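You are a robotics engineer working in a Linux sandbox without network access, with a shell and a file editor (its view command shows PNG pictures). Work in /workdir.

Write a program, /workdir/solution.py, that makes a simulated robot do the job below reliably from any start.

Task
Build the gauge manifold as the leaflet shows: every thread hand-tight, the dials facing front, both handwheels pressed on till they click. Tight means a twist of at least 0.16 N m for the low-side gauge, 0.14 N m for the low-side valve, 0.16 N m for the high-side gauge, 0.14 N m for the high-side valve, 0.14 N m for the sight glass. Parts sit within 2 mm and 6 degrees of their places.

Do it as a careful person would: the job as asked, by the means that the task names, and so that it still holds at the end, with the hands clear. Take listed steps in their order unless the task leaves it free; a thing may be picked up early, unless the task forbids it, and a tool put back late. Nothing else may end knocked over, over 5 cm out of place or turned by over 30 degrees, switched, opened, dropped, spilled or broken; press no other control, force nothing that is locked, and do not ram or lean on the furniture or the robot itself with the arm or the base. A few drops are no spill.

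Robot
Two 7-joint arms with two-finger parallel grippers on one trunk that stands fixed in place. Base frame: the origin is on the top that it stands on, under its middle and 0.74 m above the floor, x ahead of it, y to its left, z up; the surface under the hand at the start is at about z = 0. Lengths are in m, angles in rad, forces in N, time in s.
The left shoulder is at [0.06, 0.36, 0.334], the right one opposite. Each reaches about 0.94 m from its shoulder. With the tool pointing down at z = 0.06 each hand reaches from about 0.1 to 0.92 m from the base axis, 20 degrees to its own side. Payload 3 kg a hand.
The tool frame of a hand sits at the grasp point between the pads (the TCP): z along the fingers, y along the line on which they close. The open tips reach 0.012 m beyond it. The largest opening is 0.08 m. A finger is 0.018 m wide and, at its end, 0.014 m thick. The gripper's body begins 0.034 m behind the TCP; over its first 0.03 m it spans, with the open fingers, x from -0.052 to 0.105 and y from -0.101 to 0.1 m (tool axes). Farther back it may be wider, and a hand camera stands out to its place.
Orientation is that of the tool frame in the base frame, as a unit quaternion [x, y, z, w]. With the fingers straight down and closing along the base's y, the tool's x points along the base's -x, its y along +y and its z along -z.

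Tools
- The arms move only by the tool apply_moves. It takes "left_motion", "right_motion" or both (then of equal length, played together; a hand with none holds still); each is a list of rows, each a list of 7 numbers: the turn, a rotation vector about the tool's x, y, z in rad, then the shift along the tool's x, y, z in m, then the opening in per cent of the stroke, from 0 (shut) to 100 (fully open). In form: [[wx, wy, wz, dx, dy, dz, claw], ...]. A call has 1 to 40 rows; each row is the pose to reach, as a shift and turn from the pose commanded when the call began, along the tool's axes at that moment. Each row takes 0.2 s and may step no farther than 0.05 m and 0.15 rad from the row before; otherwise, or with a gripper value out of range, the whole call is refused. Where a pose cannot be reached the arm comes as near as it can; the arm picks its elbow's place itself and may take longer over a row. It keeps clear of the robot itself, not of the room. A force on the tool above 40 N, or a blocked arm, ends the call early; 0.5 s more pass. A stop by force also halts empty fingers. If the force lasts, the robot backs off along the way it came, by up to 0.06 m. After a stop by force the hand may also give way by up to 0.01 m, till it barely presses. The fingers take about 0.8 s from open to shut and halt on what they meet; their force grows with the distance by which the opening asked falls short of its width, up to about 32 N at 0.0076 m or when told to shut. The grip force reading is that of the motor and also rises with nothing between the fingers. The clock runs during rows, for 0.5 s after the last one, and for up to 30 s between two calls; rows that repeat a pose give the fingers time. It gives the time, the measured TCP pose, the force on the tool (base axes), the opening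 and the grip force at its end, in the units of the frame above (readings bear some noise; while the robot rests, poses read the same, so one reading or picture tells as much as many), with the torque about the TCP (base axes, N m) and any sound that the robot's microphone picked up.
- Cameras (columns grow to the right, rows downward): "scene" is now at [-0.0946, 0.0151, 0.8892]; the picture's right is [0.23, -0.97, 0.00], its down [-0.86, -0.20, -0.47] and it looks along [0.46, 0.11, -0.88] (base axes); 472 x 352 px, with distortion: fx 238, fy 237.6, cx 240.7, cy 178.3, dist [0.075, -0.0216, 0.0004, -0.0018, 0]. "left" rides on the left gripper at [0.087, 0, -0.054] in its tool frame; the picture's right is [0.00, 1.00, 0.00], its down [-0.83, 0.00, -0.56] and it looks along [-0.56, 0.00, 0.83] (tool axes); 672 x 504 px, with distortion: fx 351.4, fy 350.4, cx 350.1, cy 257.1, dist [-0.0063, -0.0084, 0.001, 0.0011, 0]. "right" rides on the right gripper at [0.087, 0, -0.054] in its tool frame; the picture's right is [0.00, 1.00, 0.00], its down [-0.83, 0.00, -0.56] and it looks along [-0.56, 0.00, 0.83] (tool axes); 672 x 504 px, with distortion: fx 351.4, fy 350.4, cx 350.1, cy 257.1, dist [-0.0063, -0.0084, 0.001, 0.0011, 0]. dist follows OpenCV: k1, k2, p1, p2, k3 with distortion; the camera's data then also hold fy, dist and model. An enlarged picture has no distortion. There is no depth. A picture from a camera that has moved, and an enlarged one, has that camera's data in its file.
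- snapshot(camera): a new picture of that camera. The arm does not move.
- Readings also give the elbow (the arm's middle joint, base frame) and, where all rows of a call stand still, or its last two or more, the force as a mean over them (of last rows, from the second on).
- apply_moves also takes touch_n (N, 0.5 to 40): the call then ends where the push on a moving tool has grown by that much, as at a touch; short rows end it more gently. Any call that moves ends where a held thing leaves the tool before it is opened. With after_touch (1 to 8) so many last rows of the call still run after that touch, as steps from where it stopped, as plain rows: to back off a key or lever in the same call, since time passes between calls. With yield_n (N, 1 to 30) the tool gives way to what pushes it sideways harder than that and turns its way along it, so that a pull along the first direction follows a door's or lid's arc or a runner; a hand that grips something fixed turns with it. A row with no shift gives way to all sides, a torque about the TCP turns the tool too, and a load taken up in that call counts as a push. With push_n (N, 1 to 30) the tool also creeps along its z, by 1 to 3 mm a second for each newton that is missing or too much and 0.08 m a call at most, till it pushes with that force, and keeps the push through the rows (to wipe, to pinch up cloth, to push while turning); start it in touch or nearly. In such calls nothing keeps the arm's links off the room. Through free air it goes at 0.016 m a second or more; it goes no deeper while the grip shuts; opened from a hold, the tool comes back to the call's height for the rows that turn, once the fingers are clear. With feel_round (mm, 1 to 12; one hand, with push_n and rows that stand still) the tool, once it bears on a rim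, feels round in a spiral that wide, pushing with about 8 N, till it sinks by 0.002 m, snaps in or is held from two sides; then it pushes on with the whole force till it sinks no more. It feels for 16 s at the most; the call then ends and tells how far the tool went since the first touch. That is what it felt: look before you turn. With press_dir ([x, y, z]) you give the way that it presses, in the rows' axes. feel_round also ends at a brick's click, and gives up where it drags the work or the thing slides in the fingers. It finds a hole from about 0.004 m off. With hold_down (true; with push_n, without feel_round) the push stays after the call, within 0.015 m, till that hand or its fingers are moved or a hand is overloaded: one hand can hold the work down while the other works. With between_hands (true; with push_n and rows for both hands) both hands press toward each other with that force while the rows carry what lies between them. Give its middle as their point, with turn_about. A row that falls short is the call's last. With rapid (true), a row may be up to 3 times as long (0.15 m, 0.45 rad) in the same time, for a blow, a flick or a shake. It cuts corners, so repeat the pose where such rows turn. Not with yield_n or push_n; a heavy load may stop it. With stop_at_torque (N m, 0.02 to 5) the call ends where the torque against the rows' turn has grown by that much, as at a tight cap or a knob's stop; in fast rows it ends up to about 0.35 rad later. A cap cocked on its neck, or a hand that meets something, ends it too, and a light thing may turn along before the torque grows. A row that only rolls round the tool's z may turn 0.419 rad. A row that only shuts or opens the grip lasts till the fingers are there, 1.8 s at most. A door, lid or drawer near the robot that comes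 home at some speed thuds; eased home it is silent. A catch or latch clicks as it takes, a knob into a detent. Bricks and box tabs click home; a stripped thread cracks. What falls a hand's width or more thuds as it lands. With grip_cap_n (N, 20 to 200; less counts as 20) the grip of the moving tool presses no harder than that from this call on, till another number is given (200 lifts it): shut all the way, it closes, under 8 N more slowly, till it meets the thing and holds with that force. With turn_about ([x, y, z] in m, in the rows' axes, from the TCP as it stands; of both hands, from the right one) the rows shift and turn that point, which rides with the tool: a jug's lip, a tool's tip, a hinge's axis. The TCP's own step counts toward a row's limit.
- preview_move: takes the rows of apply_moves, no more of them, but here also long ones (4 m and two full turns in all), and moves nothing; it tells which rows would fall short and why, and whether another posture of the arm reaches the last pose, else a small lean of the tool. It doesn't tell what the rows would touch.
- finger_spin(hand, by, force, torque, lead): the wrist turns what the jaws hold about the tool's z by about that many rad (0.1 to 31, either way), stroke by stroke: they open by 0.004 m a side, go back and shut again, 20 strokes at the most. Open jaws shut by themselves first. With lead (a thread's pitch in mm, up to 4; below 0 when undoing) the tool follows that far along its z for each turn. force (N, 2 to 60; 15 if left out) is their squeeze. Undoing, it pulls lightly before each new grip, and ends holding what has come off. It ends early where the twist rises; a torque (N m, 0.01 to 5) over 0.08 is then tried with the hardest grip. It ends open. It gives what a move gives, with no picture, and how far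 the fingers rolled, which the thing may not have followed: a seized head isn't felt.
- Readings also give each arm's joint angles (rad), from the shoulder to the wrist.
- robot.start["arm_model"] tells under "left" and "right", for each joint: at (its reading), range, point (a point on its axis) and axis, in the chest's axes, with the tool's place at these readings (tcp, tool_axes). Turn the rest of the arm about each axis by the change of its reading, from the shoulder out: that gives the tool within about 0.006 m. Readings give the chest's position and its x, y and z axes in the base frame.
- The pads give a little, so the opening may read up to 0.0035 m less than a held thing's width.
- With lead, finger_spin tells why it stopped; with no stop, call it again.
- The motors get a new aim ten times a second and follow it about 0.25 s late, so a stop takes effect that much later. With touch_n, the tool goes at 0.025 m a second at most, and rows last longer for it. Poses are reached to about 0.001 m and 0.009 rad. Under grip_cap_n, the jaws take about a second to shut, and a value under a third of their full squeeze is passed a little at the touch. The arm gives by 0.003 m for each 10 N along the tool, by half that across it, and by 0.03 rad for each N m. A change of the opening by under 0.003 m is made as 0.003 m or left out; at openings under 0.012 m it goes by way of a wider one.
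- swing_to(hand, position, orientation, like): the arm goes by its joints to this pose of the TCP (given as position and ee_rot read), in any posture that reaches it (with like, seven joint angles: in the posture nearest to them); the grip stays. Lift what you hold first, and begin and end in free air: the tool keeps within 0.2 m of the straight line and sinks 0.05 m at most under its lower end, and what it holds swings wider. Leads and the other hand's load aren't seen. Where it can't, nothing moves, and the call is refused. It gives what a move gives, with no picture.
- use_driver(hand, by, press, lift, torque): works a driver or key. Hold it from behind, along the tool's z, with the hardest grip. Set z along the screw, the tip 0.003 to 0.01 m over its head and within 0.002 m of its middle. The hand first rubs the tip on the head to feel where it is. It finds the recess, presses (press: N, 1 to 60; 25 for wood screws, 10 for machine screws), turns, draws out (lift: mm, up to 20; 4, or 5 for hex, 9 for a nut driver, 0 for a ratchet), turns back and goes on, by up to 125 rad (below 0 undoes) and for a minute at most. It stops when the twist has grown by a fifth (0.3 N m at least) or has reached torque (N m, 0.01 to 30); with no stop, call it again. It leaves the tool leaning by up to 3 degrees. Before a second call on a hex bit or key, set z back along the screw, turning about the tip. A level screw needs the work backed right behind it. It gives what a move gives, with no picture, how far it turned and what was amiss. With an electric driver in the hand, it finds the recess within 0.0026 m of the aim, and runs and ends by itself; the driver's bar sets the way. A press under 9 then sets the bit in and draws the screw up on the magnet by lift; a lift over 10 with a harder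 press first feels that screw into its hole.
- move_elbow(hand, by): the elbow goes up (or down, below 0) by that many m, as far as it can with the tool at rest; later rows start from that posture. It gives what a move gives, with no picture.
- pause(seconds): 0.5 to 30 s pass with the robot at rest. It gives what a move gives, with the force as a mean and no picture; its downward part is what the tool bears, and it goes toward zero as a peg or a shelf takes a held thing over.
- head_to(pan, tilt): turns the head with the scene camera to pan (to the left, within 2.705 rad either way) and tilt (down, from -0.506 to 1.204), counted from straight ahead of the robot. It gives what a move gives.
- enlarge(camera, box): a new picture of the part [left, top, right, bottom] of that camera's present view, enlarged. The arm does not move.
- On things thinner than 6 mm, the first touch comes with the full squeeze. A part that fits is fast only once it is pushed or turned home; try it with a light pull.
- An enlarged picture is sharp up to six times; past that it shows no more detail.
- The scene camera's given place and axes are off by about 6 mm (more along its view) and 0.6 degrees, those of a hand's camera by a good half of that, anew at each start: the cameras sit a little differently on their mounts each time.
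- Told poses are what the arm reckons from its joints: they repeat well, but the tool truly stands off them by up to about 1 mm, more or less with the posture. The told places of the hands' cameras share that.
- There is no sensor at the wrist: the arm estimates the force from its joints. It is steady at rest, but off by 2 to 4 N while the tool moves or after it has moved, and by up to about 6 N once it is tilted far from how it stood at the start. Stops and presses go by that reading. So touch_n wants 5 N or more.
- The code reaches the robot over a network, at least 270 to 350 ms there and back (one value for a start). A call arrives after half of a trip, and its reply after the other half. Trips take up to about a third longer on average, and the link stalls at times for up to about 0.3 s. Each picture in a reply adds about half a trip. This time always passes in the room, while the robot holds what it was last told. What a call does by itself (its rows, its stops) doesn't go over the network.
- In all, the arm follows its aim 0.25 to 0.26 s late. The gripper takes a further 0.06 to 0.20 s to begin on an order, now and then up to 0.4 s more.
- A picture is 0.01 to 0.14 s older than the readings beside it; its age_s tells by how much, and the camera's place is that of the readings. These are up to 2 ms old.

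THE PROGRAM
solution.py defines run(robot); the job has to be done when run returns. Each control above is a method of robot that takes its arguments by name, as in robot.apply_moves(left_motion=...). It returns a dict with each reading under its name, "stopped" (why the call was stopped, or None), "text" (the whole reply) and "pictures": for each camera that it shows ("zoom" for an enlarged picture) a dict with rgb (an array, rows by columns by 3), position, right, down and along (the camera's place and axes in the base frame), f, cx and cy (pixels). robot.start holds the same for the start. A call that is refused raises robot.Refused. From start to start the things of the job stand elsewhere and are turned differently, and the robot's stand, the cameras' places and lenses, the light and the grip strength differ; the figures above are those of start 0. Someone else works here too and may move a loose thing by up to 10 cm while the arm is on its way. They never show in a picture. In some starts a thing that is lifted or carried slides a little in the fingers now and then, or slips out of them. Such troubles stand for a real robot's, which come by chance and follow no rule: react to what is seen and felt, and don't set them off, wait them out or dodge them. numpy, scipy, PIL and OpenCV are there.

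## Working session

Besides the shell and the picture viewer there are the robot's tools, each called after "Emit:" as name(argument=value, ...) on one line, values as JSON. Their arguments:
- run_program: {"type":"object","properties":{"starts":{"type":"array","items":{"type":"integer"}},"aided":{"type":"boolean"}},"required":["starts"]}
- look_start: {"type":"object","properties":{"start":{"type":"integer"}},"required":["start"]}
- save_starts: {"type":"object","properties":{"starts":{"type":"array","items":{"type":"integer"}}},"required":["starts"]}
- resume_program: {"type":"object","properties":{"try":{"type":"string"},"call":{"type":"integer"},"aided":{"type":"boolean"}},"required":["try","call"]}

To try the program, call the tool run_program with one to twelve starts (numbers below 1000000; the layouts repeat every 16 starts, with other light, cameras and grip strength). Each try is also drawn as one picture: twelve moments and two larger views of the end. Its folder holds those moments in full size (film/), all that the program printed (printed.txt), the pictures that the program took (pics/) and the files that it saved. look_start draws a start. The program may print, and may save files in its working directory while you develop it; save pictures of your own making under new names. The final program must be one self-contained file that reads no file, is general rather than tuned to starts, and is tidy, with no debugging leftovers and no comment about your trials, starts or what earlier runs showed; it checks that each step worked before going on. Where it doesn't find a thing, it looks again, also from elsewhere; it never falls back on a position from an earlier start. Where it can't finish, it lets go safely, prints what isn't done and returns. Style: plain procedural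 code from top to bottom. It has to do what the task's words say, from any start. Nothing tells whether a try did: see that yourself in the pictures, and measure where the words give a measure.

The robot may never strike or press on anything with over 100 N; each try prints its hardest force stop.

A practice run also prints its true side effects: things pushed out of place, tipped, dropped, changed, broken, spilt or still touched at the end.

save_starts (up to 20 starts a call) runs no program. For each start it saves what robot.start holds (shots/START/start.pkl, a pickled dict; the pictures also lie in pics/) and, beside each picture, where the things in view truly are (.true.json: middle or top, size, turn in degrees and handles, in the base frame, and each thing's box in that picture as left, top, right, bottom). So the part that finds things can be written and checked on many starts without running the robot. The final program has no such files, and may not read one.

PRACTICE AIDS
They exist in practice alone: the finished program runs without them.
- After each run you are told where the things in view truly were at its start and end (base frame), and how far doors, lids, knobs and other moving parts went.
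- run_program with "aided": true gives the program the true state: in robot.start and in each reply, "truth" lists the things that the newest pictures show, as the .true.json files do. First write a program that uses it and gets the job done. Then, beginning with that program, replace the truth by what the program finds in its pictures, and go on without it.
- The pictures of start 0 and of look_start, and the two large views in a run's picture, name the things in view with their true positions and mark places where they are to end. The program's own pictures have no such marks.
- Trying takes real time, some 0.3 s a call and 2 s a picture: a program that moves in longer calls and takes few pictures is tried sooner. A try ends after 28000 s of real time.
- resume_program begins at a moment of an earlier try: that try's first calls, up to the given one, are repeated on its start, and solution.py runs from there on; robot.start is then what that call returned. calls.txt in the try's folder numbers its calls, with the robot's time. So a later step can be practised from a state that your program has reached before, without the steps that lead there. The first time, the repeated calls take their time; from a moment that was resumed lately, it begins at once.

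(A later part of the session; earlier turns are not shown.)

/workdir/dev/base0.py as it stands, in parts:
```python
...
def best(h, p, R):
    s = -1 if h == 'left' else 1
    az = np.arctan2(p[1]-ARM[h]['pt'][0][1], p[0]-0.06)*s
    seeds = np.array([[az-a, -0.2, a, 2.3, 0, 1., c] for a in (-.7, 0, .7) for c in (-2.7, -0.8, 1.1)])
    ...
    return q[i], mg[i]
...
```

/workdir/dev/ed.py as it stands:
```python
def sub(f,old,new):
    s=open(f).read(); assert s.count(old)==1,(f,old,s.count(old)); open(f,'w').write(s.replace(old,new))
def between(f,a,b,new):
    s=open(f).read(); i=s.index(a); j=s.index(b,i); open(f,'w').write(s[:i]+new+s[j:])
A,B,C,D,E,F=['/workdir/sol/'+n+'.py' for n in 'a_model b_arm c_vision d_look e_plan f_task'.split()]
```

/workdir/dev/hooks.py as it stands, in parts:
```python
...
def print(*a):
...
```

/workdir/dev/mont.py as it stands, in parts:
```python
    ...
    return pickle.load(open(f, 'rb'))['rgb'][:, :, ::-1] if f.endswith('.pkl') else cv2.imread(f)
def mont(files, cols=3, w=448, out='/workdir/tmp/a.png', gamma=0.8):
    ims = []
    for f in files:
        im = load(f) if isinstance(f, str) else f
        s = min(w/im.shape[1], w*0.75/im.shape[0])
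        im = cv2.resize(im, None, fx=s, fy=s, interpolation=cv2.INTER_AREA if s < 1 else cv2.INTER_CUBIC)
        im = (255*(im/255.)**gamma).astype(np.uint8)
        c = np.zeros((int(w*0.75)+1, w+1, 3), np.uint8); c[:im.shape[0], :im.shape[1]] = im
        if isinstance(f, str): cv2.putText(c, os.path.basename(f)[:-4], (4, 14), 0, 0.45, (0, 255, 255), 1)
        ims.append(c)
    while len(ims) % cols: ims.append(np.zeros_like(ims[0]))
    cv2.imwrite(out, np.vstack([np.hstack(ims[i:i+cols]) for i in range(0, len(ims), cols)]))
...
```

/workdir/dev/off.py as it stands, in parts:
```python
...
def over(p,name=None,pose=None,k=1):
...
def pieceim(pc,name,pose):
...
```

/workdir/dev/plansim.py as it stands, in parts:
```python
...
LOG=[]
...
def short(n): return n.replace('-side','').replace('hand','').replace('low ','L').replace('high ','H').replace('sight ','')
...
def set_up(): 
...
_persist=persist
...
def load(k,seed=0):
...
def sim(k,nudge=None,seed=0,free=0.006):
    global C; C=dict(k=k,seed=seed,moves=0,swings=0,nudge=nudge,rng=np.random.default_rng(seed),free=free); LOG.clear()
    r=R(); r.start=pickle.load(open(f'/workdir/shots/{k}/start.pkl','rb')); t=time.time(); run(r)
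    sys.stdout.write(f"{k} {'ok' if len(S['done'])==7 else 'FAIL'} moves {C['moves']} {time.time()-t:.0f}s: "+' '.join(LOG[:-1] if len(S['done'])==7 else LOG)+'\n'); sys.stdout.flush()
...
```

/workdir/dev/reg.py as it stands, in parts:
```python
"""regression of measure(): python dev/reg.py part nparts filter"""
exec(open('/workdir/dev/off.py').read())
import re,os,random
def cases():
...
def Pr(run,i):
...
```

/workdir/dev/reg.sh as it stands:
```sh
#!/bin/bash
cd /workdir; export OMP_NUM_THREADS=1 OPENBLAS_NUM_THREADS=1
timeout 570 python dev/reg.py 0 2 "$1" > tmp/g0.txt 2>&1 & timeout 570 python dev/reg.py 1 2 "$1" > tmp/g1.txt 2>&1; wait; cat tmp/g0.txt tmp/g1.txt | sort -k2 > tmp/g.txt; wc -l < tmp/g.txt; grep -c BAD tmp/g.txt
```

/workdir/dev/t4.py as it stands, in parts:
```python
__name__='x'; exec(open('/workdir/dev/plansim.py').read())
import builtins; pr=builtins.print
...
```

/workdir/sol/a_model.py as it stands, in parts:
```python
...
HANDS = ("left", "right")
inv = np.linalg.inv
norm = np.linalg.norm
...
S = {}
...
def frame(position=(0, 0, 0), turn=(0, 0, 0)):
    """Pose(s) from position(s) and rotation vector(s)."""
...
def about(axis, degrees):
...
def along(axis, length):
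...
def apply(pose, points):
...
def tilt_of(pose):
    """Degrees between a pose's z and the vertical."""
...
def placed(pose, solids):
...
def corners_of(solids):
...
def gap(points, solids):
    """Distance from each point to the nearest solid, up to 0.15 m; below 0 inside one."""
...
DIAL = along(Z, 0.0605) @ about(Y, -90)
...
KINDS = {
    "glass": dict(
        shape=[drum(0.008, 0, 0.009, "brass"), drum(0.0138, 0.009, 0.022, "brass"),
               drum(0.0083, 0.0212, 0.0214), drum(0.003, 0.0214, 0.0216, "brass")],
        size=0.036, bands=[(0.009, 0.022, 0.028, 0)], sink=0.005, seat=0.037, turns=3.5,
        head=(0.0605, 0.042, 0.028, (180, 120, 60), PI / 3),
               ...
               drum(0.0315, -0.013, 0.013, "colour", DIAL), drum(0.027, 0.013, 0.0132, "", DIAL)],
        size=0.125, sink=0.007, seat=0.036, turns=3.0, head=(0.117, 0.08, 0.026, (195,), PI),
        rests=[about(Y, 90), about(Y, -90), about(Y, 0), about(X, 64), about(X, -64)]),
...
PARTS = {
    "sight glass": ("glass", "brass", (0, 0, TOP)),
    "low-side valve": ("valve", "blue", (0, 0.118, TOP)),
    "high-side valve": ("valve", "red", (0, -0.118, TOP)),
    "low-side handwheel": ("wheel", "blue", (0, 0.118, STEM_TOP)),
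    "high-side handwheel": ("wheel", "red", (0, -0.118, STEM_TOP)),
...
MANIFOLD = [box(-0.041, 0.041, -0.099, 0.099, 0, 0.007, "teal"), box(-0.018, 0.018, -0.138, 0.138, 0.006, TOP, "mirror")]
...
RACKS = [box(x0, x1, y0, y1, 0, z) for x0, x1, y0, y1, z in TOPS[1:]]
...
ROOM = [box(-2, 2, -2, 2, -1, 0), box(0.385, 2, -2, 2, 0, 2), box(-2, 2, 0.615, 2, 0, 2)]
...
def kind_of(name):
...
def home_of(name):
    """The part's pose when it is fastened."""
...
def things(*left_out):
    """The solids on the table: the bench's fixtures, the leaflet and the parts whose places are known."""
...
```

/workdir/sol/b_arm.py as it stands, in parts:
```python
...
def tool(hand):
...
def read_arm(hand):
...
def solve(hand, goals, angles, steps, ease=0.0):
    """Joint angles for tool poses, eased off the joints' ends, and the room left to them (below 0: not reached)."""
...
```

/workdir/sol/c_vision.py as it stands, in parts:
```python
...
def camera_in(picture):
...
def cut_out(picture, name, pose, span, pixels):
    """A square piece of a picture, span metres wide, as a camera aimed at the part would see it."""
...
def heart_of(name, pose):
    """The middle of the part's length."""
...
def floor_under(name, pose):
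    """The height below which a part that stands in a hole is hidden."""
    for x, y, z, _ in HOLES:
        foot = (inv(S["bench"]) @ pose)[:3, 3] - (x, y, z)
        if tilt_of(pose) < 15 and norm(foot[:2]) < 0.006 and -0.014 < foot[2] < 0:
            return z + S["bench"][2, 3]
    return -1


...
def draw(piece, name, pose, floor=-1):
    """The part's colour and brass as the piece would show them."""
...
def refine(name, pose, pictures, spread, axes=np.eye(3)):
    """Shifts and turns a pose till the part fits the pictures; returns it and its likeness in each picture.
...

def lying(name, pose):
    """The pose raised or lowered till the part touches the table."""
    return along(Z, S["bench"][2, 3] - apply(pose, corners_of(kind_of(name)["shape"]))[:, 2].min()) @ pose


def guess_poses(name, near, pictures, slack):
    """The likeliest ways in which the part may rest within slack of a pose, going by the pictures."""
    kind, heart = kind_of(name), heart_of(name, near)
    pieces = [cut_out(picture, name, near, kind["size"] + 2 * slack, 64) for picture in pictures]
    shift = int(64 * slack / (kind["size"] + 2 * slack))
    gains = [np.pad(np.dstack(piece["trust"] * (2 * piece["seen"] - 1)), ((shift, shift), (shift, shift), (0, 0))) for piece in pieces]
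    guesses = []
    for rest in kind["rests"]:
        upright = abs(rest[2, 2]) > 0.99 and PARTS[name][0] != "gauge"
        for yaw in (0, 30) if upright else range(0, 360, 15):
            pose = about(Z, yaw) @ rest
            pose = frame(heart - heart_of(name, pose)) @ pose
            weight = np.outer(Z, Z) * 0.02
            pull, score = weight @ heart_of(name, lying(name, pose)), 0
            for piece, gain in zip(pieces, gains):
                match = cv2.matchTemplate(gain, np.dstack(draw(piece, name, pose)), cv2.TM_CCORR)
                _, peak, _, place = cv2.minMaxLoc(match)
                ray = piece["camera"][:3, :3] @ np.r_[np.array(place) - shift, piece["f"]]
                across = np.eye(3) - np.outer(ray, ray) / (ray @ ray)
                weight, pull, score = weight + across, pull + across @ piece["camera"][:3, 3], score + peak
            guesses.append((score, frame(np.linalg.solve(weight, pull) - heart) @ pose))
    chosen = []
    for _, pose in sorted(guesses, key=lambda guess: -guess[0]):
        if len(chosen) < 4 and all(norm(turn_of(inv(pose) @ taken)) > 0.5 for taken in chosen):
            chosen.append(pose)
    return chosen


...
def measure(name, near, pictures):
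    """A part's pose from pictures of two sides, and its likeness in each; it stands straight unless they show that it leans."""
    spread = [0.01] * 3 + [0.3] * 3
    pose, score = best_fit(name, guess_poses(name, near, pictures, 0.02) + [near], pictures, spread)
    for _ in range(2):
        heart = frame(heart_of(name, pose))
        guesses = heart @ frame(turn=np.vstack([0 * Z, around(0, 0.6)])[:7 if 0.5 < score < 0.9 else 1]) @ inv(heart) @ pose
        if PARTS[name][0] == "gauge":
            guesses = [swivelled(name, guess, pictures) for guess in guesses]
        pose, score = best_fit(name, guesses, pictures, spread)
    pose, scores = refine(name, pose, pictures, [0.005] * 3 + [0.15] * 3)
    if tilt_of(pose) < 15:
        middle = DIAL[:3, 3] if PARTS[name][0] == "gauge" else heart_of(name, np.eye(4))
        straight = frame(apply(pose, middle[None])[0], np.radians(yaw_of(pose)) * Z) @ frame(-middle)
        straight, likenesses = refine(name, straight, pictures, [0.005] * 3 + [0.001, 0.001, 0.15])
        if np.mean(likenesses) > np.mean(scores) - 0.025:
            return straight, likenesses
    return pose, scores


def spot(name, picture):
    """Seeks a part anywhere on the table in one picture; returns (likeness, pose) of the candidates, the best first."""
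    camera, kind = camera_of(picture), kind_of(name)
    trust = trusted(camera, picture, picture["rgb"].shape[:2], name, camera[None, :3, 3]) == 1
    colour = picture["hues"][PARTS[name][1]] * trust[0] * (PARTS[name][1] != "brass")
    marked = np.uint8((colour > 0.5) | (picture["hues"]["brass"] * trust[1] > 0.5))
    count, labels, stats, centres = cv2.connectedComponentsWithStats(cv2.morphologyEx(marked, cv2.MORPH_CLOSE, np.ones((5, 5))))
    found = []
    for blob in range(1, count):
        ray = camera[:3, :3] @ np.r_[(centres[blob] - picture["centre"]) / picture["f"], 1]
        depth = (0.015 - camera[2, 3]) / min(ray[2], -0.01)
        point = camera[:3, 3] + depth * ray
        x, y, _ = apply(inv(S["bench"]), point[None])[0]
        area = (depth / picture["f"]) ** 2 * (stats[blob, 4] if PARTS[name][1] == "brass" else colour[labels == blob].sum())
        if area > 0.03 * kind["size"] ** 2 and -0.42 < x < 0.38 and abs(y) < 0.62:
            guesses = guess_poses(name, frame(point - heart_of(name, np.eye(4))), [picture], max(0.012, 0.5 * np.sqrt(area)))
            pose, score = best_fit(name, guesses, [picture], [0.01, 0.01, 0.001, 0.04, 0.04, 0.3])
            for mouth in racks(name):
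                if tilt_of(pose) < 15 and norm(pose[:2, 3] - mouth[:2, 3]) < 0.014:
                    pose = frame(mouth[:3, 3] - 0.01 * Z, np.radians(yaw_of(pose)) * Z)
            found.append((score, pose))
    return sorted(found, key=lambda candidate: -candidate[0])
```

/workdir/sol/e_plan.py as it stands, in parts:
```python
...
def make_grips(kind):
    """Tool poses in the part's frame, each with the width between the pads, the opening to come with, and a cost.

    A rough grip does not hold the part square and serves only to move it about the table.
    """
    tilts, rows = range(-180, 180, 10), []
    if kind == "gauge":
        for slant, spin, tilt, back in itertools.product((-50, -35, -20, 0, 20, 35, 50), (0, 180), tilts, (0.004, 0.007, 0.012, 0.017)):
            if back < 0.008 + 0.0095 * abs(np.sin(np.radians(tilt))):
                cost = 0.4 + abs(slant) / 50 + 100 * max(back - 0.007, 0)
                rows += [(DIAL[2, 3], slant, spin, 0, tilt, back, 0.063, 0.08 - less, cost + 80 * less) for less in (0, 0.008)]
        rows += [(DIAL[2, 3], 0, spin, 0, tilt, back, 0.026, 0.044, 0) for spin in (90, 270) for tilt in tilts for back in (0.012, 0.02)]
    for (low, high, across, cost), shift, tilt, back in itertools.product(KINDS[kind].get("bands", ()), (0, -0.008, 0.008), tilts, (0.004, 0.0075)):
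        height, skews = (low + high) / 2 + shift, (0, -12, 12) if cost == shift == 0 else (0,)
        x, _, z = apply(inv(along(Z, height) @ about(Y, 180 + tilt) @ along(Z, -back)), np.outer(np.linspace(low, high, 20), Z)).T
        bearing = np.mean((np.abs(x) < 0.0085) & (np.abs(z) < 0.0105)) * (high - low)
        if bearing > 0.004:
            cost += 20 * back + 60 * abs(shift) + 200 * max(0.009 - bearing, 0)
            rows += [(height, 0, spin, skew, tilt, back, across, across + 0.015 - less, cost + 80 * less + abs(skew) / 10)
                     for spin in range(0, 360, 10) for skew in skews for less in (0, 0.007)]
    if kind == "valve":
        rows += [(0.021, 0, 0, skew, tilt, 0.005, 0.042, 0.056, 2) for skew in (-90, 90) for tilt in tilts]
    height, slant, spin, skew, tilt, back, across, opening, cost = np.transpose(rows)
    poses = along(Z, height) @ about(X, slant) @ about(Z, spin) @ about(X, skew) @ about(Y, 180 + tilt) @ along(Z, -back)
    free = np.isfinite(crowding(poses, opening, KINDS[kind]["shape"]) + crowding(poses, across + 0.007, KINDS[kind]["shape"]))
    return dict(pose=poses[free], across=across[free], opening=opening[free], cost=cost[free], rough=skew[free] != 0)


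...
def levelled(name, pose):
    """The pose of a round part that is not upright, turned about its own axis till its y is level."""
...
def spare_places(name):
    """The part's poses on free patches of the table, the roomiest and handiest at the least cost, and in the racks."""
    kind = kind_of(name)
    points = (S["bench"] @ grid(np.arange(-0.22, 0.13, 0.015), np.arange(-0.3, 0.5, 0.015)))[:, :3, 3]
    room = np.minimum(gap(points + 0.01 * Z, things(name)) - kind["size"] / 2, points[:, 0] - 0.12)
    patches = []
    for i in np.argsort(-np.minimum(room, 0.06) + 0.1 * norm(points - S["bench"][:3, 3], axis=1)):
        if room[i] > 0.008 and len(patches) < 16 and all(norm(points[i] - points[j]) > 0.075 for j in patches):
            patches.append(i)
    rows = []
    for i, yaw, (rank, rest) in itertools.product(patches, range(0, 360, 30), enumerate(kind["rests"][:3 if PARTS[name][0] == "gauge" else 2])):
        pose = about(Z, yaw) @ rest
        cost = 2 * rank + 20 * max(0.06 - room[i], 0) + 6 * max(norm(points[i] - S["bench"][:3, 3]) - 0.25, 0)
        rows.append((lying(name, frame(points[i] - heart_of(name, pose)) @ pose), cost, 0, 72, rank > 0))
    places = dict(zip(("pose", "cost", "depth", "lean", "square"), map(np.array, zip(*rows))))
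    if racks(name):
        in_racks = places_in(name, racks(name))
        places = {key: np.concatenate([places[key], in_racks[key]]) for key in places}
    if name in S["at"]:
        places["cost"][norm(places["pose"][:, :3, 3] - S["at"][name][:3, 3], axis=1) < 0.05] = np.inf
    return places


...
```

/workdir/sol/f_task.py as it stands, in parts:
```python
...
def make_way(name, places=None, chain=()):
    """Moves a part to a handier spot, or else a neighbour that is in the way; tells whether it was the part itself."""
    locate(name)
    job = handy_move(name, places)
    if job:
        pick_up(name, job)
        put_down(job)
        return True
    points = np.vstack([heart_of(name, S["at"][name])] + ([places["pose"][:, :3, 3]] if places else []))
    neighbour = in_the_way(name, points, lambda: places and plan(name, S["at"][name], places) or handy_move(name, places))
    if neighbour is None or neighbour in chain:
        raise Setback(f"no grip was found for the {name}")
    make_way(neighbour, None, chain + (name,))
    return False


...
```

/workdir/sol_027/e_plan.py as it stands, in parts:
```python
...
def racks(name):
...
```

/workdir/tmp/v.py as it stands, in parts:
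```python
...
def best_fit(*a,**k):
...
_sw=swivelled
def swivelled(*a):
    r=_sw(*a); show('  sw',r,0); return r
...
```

```bash
cd /workdir; rm -rf sol_030; cp -r sol sol_030; cat > tmp/e.py <<'EOF'
import sys; sys.path.insert(0,'/workdir/dev')
from ed import *
between(C,'def swivelled(','def lying(','''def mismatches(name, near, pictures, poses):
    """How badly each pose explains all that the pictures show near the part; brass counts most, and so does reaching into the bench."""
    pieces = [cut_out(picture, name, near, 1.1 * kind_of(name)["size"] + 0.025, 80) for picture in pictures]
    corners, solid, totals = corners_of(kind_of(name)["shape"]), placed(S["bench"], MANIFOLD + RACKS + ROOM[:1]), []
    for pose in poses:
        floor = floor_under(name, pose)
        wrong = sum((piece["trust"] * np.abs(draw(piece, name, pose, floor) - piece["seen"])).sum((1, 2)) for piece in pieces)
        totals.append(wrong @ (1, 3) + 2e4 * max(-0.003 - gap(apply(pose, corners), solid).min(), 0) * (floor < 0))
    return np.array(totals)


def swivelled(name, pose, pictures):
    """A gauge's pose, turned about its dial's axis till its stem fits the pictures best."""
    angles = np.arange(-180, 180, 6)
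    poses = pose @ DIAL @ about(Z, angles) @ inv(DIAL)
    return poses[np.argmin(mismatches(name, pose, pictures, poses) + 0.12 * np.abs(angles))]


''')
between(C,'def guess_poses(','    pieces = [cut_out(picture, name, near, kind["size"] + 2 * slack','''def resting_turns(name):
    """The ways in which a part can be turned when it lies on the bare table."""
    return [about(Z, yaw) @ rest for rest in kind_of(name)["rests"]
            for yaw in ((0, 30) if abs(rest[2, 2]) > 0.99 and PARTS[name][0] != "gauge" else range(0, 360, 15))]


def any_turns(name):
    """Turns spread evenly over all the ways in which a part may lean on other things."""
    spins = range(0, 360, 30) if PARTS[name][0] == "gauge" else [0]
    return [about(Z, 137.5 * i) @ about(Y, np.degrees(np.arccos(height))) @ about(Z, spin)
            for i, height in enumerate(np.linspace(-0.99, 0.99, 80)) for spin in spins]


def guess_poses(name, near, pictures, slack, turns):
    """The likeliest poses with one of these turns within slack of a pose, going by the pictures."""
    kind, heart = kind_of(name), heart_of(name, near)
''')
between(C,'    gains = [np.pad(','    chosen = []','''    gains = [np.pad(np.dstack(piece["trust"] * (2 * piece["seen"] - 1)), ((shift, shift), (shift, shift), (0, 0))) for piece in pieces]
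    guesses = []
    for turn in turns:
        pose = frame(heart - heart_of(name, turn)) @ turn
        weight = np.outer(Z, Z) * 0.02
        pull, score = weight @ heart_of(name, lying(name, pose)), 0
        for piece, gain in zip(pieces, gains):
            match = cv2.matchTemplate(gain, np.dstack(draw(piece, name, pose)), cv2.TM_CCORR)
            _, peak, _, place = cv2.minMaxLoc(match)
            ray = piece["camera"][:3, :3] @ np.r_[np.array(place) - shift, piece["f"]]
            across = np.eye(3) - np.outer(ray, ray) / (ray @ ray)
            weight, pull, score = weight + across, pull + across @ piece["camera"][:3, 3], score + peak
        guesses.append((score, frame(np.linalg.solve(weight, pull) - heart) @ pose))
''')
between(C,'    spread = [0.01] * 3 + [0.3] * 3\n    pose, score = best_fit(name, guess_poses','    pose, scores = refine(name, pose, pictures, [0.005] * 3 + [0.15] * 3)','''    spread = [0.01] * 3 + [0.3] * 3
    pose = best_fit(name, guess_poses(name, near, pictures, 0.02, resting_turns(name)) + [near], pictures, spread)[0]
    poses = [refine(name, guess, pictures, spread)[0] for guess in [pose] + guess_poses(name, pose, pictures, 0.025, any_turns(name))]
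    if PARTS[name][0] == "gauge":
        poses = [refine(name, swivelled(name, guess, pictures), pictures, spread)[0] for guess in poses]
    pose = poses[np.argmin(mismatches(name, pose, pictures, poses) * np.r_[0.85, np.ones(len(poses) - 1)])]
''')
sub(C,"[picture], max(0.012, 0.5 * np.sqrt(area)))","[picture], max(0.012, 0.5 * np.sqrt(area)), resting_turns(name))")
EOF
python tmp/e.py; dev/reg.sh "c['odd'] or c['r']<0.25"; cat tmp/g.txt | cut -c1-120
```

```text
58
7
BAD 029_1 69 low gauge [0.98 0.99] err 9.3 tilt 38/0 | was [0.98 0.98] 0.9 0 4s
BAD 030_24 83 high gauge [0.92 0.83] err 3.0 tilt 170/171 | was [0.92 0.83] 3.0 170 4s
BAD 030_24 89 high gauge [0.92 0.86] err 2.7 tilt 171/171 | was [0.92 0.86] 2.7 171 4s
BAD 030_24 91 high gauge [0.9  0.85] err 3.9 tilt 170/171 | was [0.9  0.85] 4.0 170 4s
BAD 030_24 93 high gauge [0.72 0.84] err 17.6 tilt 99/171 | was [0.86 0.88] 3.0 170 4s
BAD 030_24 95 high gauge [0.91 0.71] err 18.5 tilt 95/171 | was [0.9  0.86] 3.3 170 4s
BAD 030_24 97 high gauge [0.9  0.85] err 3.6 tilt 170/171 | was [0.9  0.85] 3.7 170 4s
    028_3 11 low gauge [0.89 0.97] err 1.3 tilt 0/0 | was [0.89 0.97] 1.2 0 4s
    029_4 11 sight glass [0.89 0.92] err 0.3 tilt 0/0 | was [0.89 0.92] 0.3 0 1s
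    030_24 11 sight glass [0.92 0.96] err 0.8 tilt 0/0 | was [0.92 0.96] 0.9 0 1s
    030_23 11 sight glass [0.95 0.95] err 1.7 tilt 0/0 | was [0.95 0.95] 1.7 0 1s
    029_21 11 sight glass [0.96 0.96] err 0.5 tilt 0/0 | was [0.96 0.96] 0.5 0 1s
    029_27 11 sight glass [0.96 0.96] err 0.7 tilt 0/0 | was [0.96 0.96] 0.7 0 1s
    030_29 11 sight glass [0.96 0.96] err 1.0 tilt 0/0 | was [0.96 0.96] 1.0 0 1s
    030_30 11 sight glass [0.96 0.96] err 1.1 tilt 0/0 | was [0.96 0.96] 1.1 0 1s
    030_22 17 sight glass [0.89 0.91] err 0.7 tilt 55/53 | was [0.89 0.91] 0.6 55 1s
    029_21 18 low valve [0.94 0.94] err 0.9 tilt 73/73 | was [0.94 0.94] 0.9 74 1s
    029_24 18 low valve [0.94 0.95] err 0.8 tilt 88/90 | was [0.94 0.95] 0.8 88 1s
    030_30 18 low valve [0.95 0.94] err 1.1 tilt 72/73 | was [0.95 0.94] 1.2 72 1s
    030_24 18 low valve [0.95 0.95] err 1.3 tilt 89/90 | was [0.95 0.95] 1.3 89 1s
    030_29 18 low valve [0.95 0.96] err 1.4 tilt 89/90 | was [0.95 0.96] 1.4 89 1s
    030_29 21 low valve [0.96 0.96] err 1.1 tilt 89/90 | was [0.96 0.96] 1.1 89 1s
    029_24 22 low valve [0.95 0.95] err 0.7 tilt 90/90 | was [0.95 0.95] 0.7 90 1s
    029_2 25 high valve [0.92 0.95] err 1.1 tilt 90/90 | was [0.92 0.95] 1.1 90 1s
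    030_22 28 low valve [0.94 0.92] err 2.2 tilt 91/90 | was [0.94 0.92] 2.2 91 1s
    029_1 29 high valve [0.96 0.9 ] err 0.7 tilt 86/90 | was [0.96 0.9 ] 0.6 86 1s
    030_29 32 high valve [0.91 0.95] err 0.7 tilt 88/90 | was [0.91 0.95] 0.7 88 1s
    028_3 35 high gauge [0.85 0.81] err 2.0 tilt 100/98 | was [0.85 0.81] 2.0 100 4s
    028_9 35 low gauge [0.97 0.92] err 1.2 tilt 0/0 | was [0.97 0.92] 1.1 0 4s
    030_28 38 low handwheel [0.92 0.92] err 0.5 tilt 0/0 | was [0.92 0.92] 0.5 0 1s
    029_1 40 low handwheel [0.91 0.92] err 0.9 tilt 0/0 | was [0.91 0.92] 0.9 0 1s
    029_4 41 high valve [0.95 0.92] err 0.6 tilt 88/90 | was [0.95 0.92] 0.6 88 1s
    028_9 45 high gauge [0.97 0.91] err 1.7 tilt 0/0 | was [0.97 0.91] 1.7 0 4s
    029_1 47 high handwheel [0.91 0.93] err 1.0 tilt 0/0 | was [0.91 0.93] 1.0 0 1s
    030_30 51 low gauge [0.84 0.98] err 1.5 tilt 0/0 | was [0.84 0.98] 1.5 0 4s
    028_9 54 high gauge [0.97 0.97] err 0.4 tilt 0/0 | was [0.97 0.97] 0.4 0 4s
    028_3 55 high gauge [0.99 0.99] err 1.1 tilt 82/83 | was [0.99 0.99] 0.9 82 4s
    029_2 57 low gauge [0.97 0.85] err 1.2 tilt 0/0 | was [0.97 0.85] 1.2 0 4s
    030_29 57 low gauge [0.97 0.97] err 1.0 tilt 0/0 | was [0.97 0.97] 1.0 0 4s
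    030_31 61 low gauge [0.97 0.98] err 1.1 tilt 0/0 | was [0.97 0.98] 1.1 0 4s
    028_9 63 high gauge [0.96 0.98] err 1.3 tilt 0/0 | was [0.96 0.98] 1.2 0 4s
    030_28 63 low gauge [0.98 0.86] err 0.3 tilt 0/0 | was [0.98 0.86] 0.3 0 4s
    030_24 64 low gauge [0.87 0.89] err 1.2 tilt 0/0 | was [0.87 0.89] 1.2 0 4s
    030_28 65 high gauge [0.98 0.99] err 0.8 tilt 90/90 | was [0.98 0.99] 0.8 90 4s
    030_31 70 high gauge [0.98 0.97] err 0.8 tilt 0/0 | was [0.98 0.97] 0.8 0 4s
    030_23 70 high gauge [0.98 0.97] err 1.6 tilt 0/0 | was [0.98 0.97] 1.6 0 4s
    030_22 70 low gauge [0.98 0.98] err 0.8 tilt 90/92 | was [0.93 0.96] 15.1 69 4s
    029_1 71 high gauge [0.97 0.97] err 1.0 tilt 0/0 | was [0.97 0.97] 0.9 0 4s
    030_24 75 low gauge [0.97 0.85] err 0.6 tilt 0/0 | was [0.97 0.85] 0.6 0 4s
    029_4 76 low gauge [0.97 0.97] err 1.0 tilt 0/0 | was [0.97 0.97] 1.0 0 4s
    030_28 77 high gauge [0.93 0.84] err 1.0 tilt 103/104 | was [0.93 0.84] 1.1 103 4s
    030_24 77 high gauge [0.98 0.89] err 0.4 tilt 0/0 | was [0.98 0.89] 0.4 0 4s
    029_1 78 high gauge [0.98 0.97] err 0.7 tilt 0/0 | was [0.98 0.97] 0.7 0 4s
    030_24 81 high gauge [0.94 0.85] err 1.6 tilt 170/171 | was [0.94 0.85] 1.6 170 4s
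    030_24 85 high gauge [0.94 0.87] err 1.4 tilt 171/171 | was [0.93 0.88] 25.5 49 3s
    030_28 85 high gauge [0.97 0.92] err 1.2 tilt 62/63 | was [0.97 0.92] 1.2 62 4s
    030_22 86 low gauge [0.97 0.86] err 0.7 tilt 0/0 | was [0.97 0.86] 0.8 0 4s
    030_24 87 high gauge [0.86 0.95] err 1.9 tilt 171/171 | was [0.86 0.94] 1.9 171 4s
```

```bash
cd /workdir; cat > tmp/v.py <<'EOF'
import sys; A=sys.argv[1:]; sys.argv=['x']; __name__='x'
exec(open('/workdir/dev/reg.py').read())
rows=[]
_mm=mismatches
def mismatches(name,near,pics,poses):
    r=_mm(name,near,pics,poses)
    if len(poses)<10:
        for p,v in zip(poses,r): print('   ',round(v),((heart_of(name,p)-t['centre'])*1000).round(1),'tilt',tilt_of(p).round())
        global NEAR; NEAR=near
    return r
for c in cases():
    if f"{c['run']}:{c['i']}" not in A: continue
    a=Pr(c['run'],c['i']-1); b=Pr(c['run'],c['i']); name=c['name']; t=b['truth'][name]; print(c['run'],c['i'],t['centre'],t['tilt'])
    pose,sc=measure(name,S['at'][name],[a,b]); ims=[]
    for p in (a,b):
        pc=cut_out(p,name,NEAR,1.1*kind_of(name)['size']+.025,80); ims+=[cv2.resize(over(p,name,pose),(320,240)),pieceim(pc,name,pose)]
    rows.append(np.hstack(ims))
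cv2.imwrite('/workdir/tmp/a.png',np.vstack(rows))
EOF
python tmp/v.py 029_start1:69 030_start24:93 030_start24:95
```

```text
029_start1 69 [0.355, 0.122, 0.082] 0
    130 [-2.  -8.6  2.9] tilt 38.0
    136 [-2.1 -7.4  2. ] tilt 33.0
    203 [  0.1 -13.2   6. ] tilt 60.0
    137 [-2.2 -7.4  2. ] tilt 33.0
    150 [ -0.7 -10.4   4.4] tilt 48.0
030_start24 93 [0.499, -0.142, 0.045] 171
    509 [  6.3  -9.9 -14.1] tilt 95.0
    445 [0.1 0.5 2.8] tilt 171.0
    445 [0.1 0.4 2.8] tilt 170.0
    447 [0.2 0.5 3.1] tilt 170.0
    450 [0.2 0.5 3. ] tilt 170.0
030_start24 95 [0.499, -0.142, 0.045] 171
    440 [  6.1 -10.1 -14.5] tilt 94.0
    454 [0.6 0.3 3.5] tilt 170.0
    446 [0.6 0.3 3.1] tilt 170.0
    431 [  6.6  -9.9 -14.9] tilt 92.0
    435 [  6.3 -10.1 -15. ] tilt 92.0
```

View /workdir/tmp/a.png

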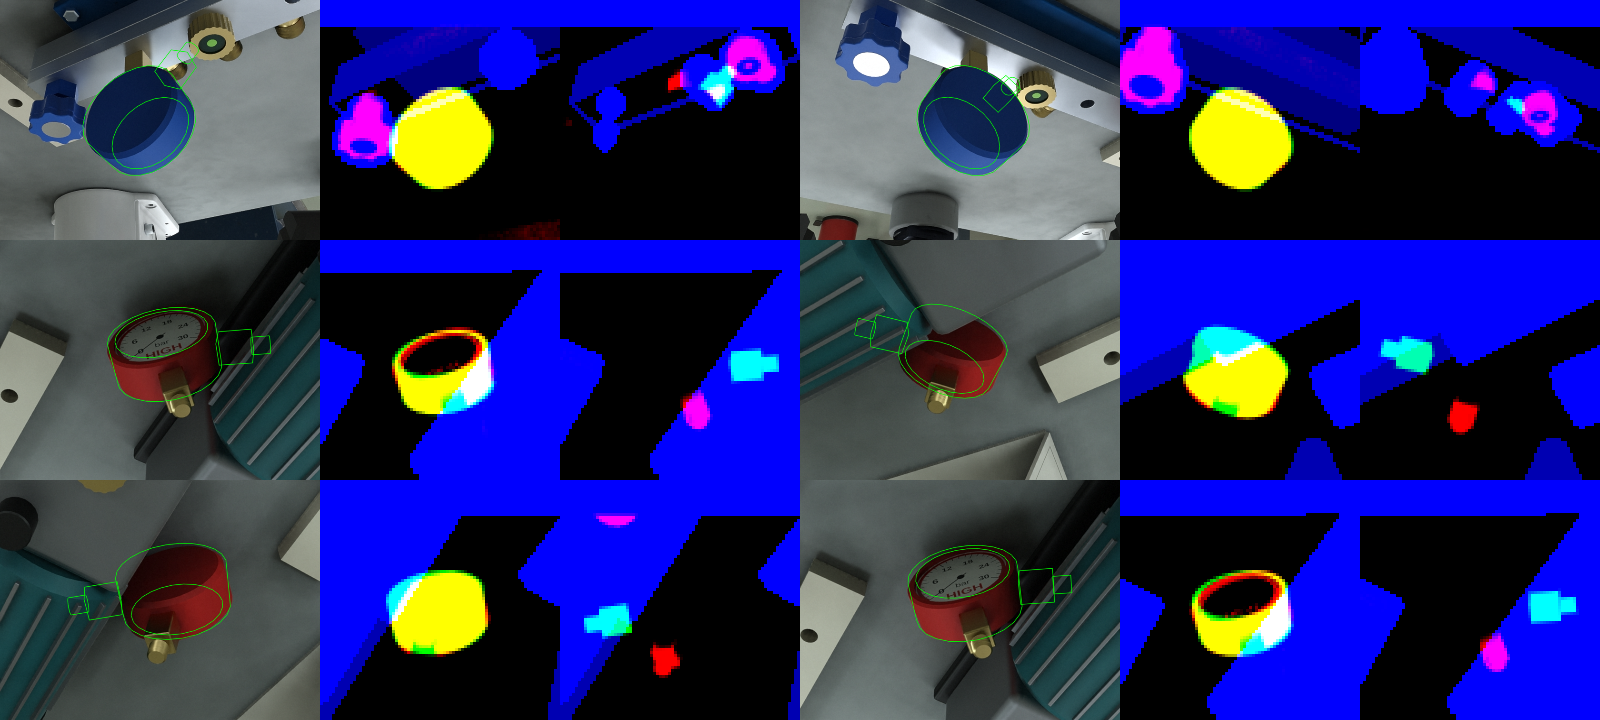

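```bash
cd /workdir; cat > tmp/e.py <<'EOF'
import sys; sys.path.insert(0,'/workdir/dev')
from ed import *
sub(C,'''        wrong = sum((piece["trust"] * np.abs(draw(piece, name, pose, floor) - piece["seen"])).sum((1, 2)) for piece in pieces)
''','''        lacks = [(draw(piece, name, pose, floor) - piece["seen"], piece["trust"]) for piece in pieces]
        wrong = sum(np.maximum(-trust * lack, (0.3 + 0.2 * trust) * lack).sum((1, 2)) for lack, trust in lacks)
''')
sub(C,'''        poses = [refine(name, swivelled(name, guess, pictures), pictures, spread)[0] for guess in poses]
''','''        poses[1:] = [refine(name, swivelled(name, guess, pictures), pictures, spread)[0] for guess in poses]
''')
EOF
python tmp/e.py; dev/reg.sh "c['odd'] or 'gauge' in c['name'] or c['r']>0.6"; grep BAD tmp/g.txt | cut -c1-120
```

```text
122
7
BAD 030_23 61 low gauge [0.98 0.98] err 9.0 tilt 40/0 | was [0.98 0.97] 2.1 0 4s
BAD 030_24 83 high gauge [0.92 0.83] err 3.0 tilt 170/171 | was [0.92 0.83] 3.0 170 4s
BAD 030_24 89 high gauge [0.92 0.86] err 2.7 tilt 171/171 | was [0.92 0.86] 2.7 171 4s
BAD 030_24 91 high gauge [0.9  0.85] err 3.9 tilt 170/171 | was [0.9  0.85] 4.0 170 4s
BAD 030_24 93 high gauge [0.86 0.87] err 3.1 tilt 170/171 | was [0.86 0.88] 3.0 170 4s
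BAD 030_24 95 high gauge [0.9  0.86] err 3.3 tilt 170/171 | was [0.9  0.86] 3.3 170 4s
BAD 030_24 97 high gauge [0.9  0.85] err 3.6 tilt 170/171 | was [0.9  0.85] 3.7 170 4s
```

```bash
cd /workdir; python tmp/v.py 030_start23:61 029_start1:69
```

```text
029_start1 69 [0.355, 0.122, 0.082] 0
    232 [-1.9  1.4 -0.1] tilt 7.0
    187 [-1.9 -8.9  3.2] tilt 40.0
    187 [-1.9 -9.   3.3] tilt 40.0
    234 [  0.9 -12.3   5. ] tilt 55.0
    187 [-2.  -8.8  3.1] tilt 39.0
    89 [-1.8  0.8 -0.4] tilt 5.0
030_start23 61 [0.355, 0.122, 0.082] 0
    249 [-2.5  2.3 -0.5] tilt 7.0
    200 [-2.6 -8.1  2.8] tilt 41.0
    200 [-2.7 -7.9  2.7] tilt 40.0
    243 [  0.  -11.    4.3] tilt 52.0
    201 [-2.8 -7.8  2.7] tilt 39.0
    326 [ 4.5 -5.8  4.7] tilt 53.0
```

View /workdir/tmp/a.png

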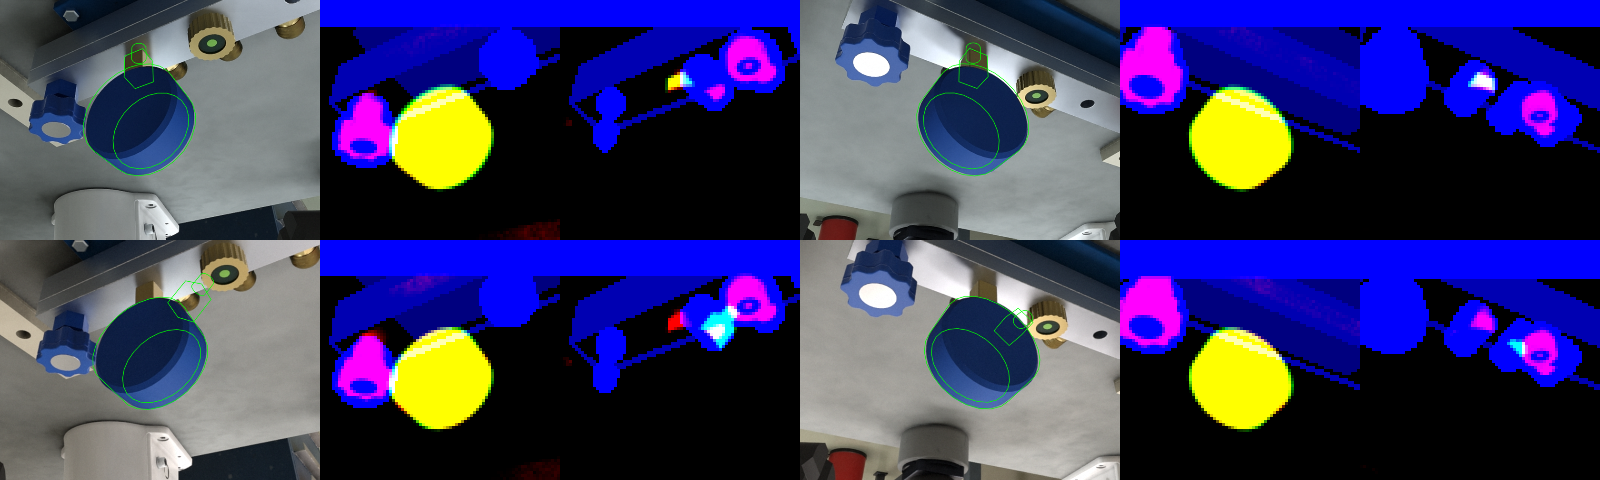

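```bash
cd /workdir; cat > tmp/e.py <<'EOF'
import sys; sys.path.insert(0,'/workdir/dev')
from ed import *
sub(C,'norm(foot[:2]) < 0.006 and -0.014','norm(foot[:2]) < 0.013 and -0.014')
EOF
python tmp/e.py; dev/reg.sh "c['odd'] or 'gauge' in c['name'] or c['r']<0.6"; grep BAD tmp/g.txt | cut -c1-120
```

```text
143
6
BAD 030_24 83 high gauge [0.92 0.83] err 3.0 tilt 170/171 | was [0.92 0.83] 3.0 170 4s
BAD 030_24 89 high gauge [0.92 0.86] err 2.7 tilt 171/171 | was [0.92 0.86] 2.7 171 4s
BAD 030_24 91 high gauge [0.9  0.85] err 3.9 tilt 170/171 | was [0.9  0.85] 4.0 170 4s
BAD 030_24 93 high gauge [0.86 0.87] err 3.1 tilt 170/171 | was [0.86 0.88] 3.0 170 4s
BAD 030_24 95 high gauge [0.9  0.86] err 3.3 tilt 170/171 | was [0.9  0.86] 3.3 170 4s
BAD 030_24 97 high gauge [0.9  0.85] err 3.6 tilt 170/171 | was [0.9  0.85] 3.7 170 4s
```

```bash
cd /workdir; cat > tmp/e.py <<'EOF'
import sys; sys.path.insert(0,'/workdir/dev')
from ed import *
sub(A,'''        size=0.125, sink=0.007,''','''        size=0.125, bands=[(0.010, 0.029, 0.014, 2)], sink=0.007,''')
sub(E,'''(-50, -35, -20, 0, 20, 35, 50)''','''(-60, -50, -35, -20, 0, 20, 35, 50, 60)''')
sub(E,'''KINDS[kind].get("bands", ())''','''KINDS[kind]["bands"]''')
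sub(E,'''for spin in range(0, 360, 10) for skew''','''for spin in range(0, 360, 90 if kind == "gauge" else 10) for skew''')
sub(E,'''    """The part's poses on free patches of the table, the roomiest and handiest at the least cost, and in the racks."""
    kind = kind_of(name)
''','''    """The part's poses in the racks and on free patches of the table, the roomiest and handiest at the least cost.

    As a last resort it is put down leaning as it does now, and left to settle.
    """
    kind, held = kind_of(name), S["held"]
    rests = [(rest, 2 * min(rank, 2), rank > 0) for rank, rest in enumerate(kind["rests"][:5 if PARTS[name][0] == "gauge" else 2])]
    now = tool(held["hand"]) @ held["pose"] if held else S["at"].get(name, kind["rests"][0])
    if all(now[2, :3] @ rest[2, :3] < 0.97 for rest, _, _ in rests):
        rests.append((now, 5, False))
''')
sub(E,'''    for i, yaw, (rank, rest) in itertools.product(patches, range(0, 360, 30), enumerate(kind["rests"][:3 if PARTS[name][0] == "gauge" else 2])):
        pose = about(Z, yaw) @ rest
        cost = 2 * rank + 20 * max(0.06 - room[i], 0) + 6 * max(norm(points[i] - S["bench"][:3, 3]) - 0.25, 0)
        rows.append((lying(name, frame(points[i] - heart_of(name, pose)) @ pose), cost, 0, 72, rank > 0))
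''','''    for i, yaw, (rest, cost, square) in itertools.product(patches, range(0, 360, 30), rests):
        pose = about(Z, yaw) @ rest
        cost += 20 * max(0.06 - room[i], 0) + 6 * max(norm(points[i] - S["bench"][:3, 3]) - 0.25, 0)
        rows.append((lying(name, frame(points[i] - heart_of(name, pose)) @ pose), cost, 0, 72, square))
''')
EOF
python tmp/e.py; grep -n "def levelled" -A6 sol/e_plan.py
```

```text
62:def levelled(name, pose):
63-    """The pose of a round part that is not upright, turned about its own axis till its y is level."""
64-    if PARTS[name][0] == "gauge" or abs(pose[2, 2]) > 0.95:
65-        return pose
66-    return pose @ about(Z, np.degrees(np.arctan2(-pose[2, 1], -pose[2, 0])))
67-
68-
```

```bash
cd /workdir; cat > tmp/e.py <<'EOF'
import sys; sys.path.insert(0,'/workdir/dev')
from ed import *
sub(E,'''if held else S["at"].get(name, kind["rests"][0])''','''if held else levelled(name, S["at"].get(name, kind["rests"][0]))''')
EOF
python tmp/e.py; cat > dev/dropsim.py <<'EOF'
"""planner coverage for parts that came to rest anywhere: python dev/dropsim.py seeds"""
import sys; ARGS=sys.argv[1:]; sys.argv=['x']; __name__='x'
exec(open('/workdir/dev/plansim.py').read())
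from scipy.optimize import minimize
def surface(name):
    pts=[]
    for pose,half,corners,rnd,_ in kind_of(name)['shape']:
        for s in (1,.6,.25):
            for zf in ((1,.33) if s==1 else (1,)): pts.append(apply(pose,corners[::1 if len(corners)<20 else 3]*(s,s,zf)))
    return np.vstack(pts)
def settle(name,pose,solids):
    pts=surface(name); com=np.array([0,0,0.052]) if 'gauge' in name else heart_of(name,np.eye(4)); r=kind_of(name)['size']/3
    for it in range(60):
        c=apply(pose,com[None])[0]; P=apply(pose,pts)
        def res(v):
            q=frame(c+v[:3],v[3:]/r)@frame(-c); return np.r_[30*np.minimum(gap(apply(q,P),solids),0), (v-[0,0,-0.004,0,0,0])*[1.5,1.5,1,.5,.5,.5]]
        v=least_squares(res,np.zeros(6),diff_step=None,x_scale=1e-3,jac=lambda v:np.transpose([(res(v+e)-res(v-e))/2e-4 for e in 1e-4*np.eye(6)]),max_nfev=8).x
        pose=frame(c+v[:3],v[3:]/r)@frame(-c)@pose
        if norm(v)<2e-4: break
    return pose
def case(seed):
    global C
    rng=np.random.default_rng(seed); k=seed%16; name=list(PARTS)[rng.integers(7)]
    C=dict(k=k,seed=seed,moves=0,swings=0,nudge=None,dumped=1); LOG.clear()
    start=pickle.load(open(f'/workdir/shots/{k}/start.pkl','rb')); S.clear()
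    S.update(robot=None,reply=start,lens=start['pictures'],at={},views={},turned={},done=set(),parked=set(),held=None,clicked=False,doubt=0,dice=np.random.default_rng(0),opening=dict.fromkeys(HANDS,0.08))
    S['arm']={h:read_arm(h) for h in HANDS}; S['mount']={h:inv(tool(h))@camera_in(S['lens'][h]) for h in HANDS}; S['fix']=dict.fromkeys(S['lens'],np.eye(4)); S['grips']=GR
    set_up()
    for p in list(PARTS)[:list(PARTS).index(name)]: S['at'][p]=home_of(p); S['done'].add(p); S['views'][p]=[]
    solids=things(name)+ROOM[:1]
    while True:
        xy=np.array(PARTS[name][2][:2])*rng.choice([1,1,1.6])+rng.normal(0,0.06,2); pose=S['bench']@frame((*xy,0.14),Rotation.random(random_state=rng).as_rotvec())
        if gap(apply(pose,surface(name)),solids).min()>0.003: break
    while gap(apply(pose,surface(name)),solids).min()>0.003: pose=along(Z,-0.003)@pose
    S['at'][name]=pose=settle(name,pose,solids); return name
def trial(seed):
    name=case(seed); pose=S['at'][name]; t=time.time(); where=(heart_of(name,pose)-S['bench'][:3,3]).round(3)
    ok=_persist(install,name,tries=3)
    sys.stdout.write(f"{seed} {'ok' if ok else 'FAIL'} {short(name)} {where} tilt {tilt_of(pose):.0f} {time.time()-t:.0f}s: "+' '.join(LOG)+'\n'); sys.stdout.flush()
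GR={k:make_grips(k) for k in KINDS}
if ARGS:
    for s in eval(ARGS[0]): trial(s)
EOF
cat > dev/drop.sh <<'EOF'
#!/bin/bash
cd /workdir; export OMP_NUM_THREADS=1 OPENBLAS_NUM_THREADS=1
timeout 570 python dev/dropsim.py "list($1)[::2]" > tmp/d0.txt 2>&1 & timeout 570 python dev/dropsim.py "list($1)[1::2]" > tmp/d1.txt 2>&1; wait; cat tmp/d0.txt tmp/d1.txt | sort -n > tmp/d.txt; wc -l < tmp/d.txt; grep -c FAIL tmp/d.txt
EOF
chmod +x dev/drop.sh; dev/drop.sh "range(400)"; grep -v ' ok ' tmp/d.txt | sed 's/-side//g; s/no grip was found for the/nogrip/g' | cut -c1-150
```

```text
30
7
0 FAIL Lgauge [-0.041  0.079  0.039] tilt 122 108s: !!low gauge - nogrip low gauge !!low gauge - nogrip low gauge !!low gauge - nogrip low gauge
5 FAIL Hwheel [-0.085 -0.2    0.024] tilt 180 77s: !!high handwheel - nogrip high handwheel !!high handwheel - nogrip high handwheel !!high handwheel 
6 FAIL Lwheel [ 0.109 -0.028  0.018] tilt 83 60s: !!low handwheel - nogrip low handwheel !!low handwheel - nogrip low handwheel !!low handwheel - nogr
16 FAIL Lwheel [0.04  0.176 0.024] tilt 180 40s: !!low handwheel - nogrip low handwheel !!low handwheel - nogrip low handwheel !!low handwheel - nogri
21 FAIL Hvalve [ 0.077 -0.282  0.013] tilt 116 152s: !!high valve - nogrip high valve !!high valve - nogrip high valve !!high valve - nogrip high valv
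23 FAIL glass [ 0.031 -0.001  0.018] tilt 180 191s: !!sight glass - nogrip sight glass !!sight glass - nogrip sight glass !!sight glass - nogrip sight
24 FAIL Hvalve [ 0.009 -0.168  0.012] tilt 90 93s: !!high valve - nogrip high valve !!high valve - nogrip high valve !!high valve - nogrip high valve
```

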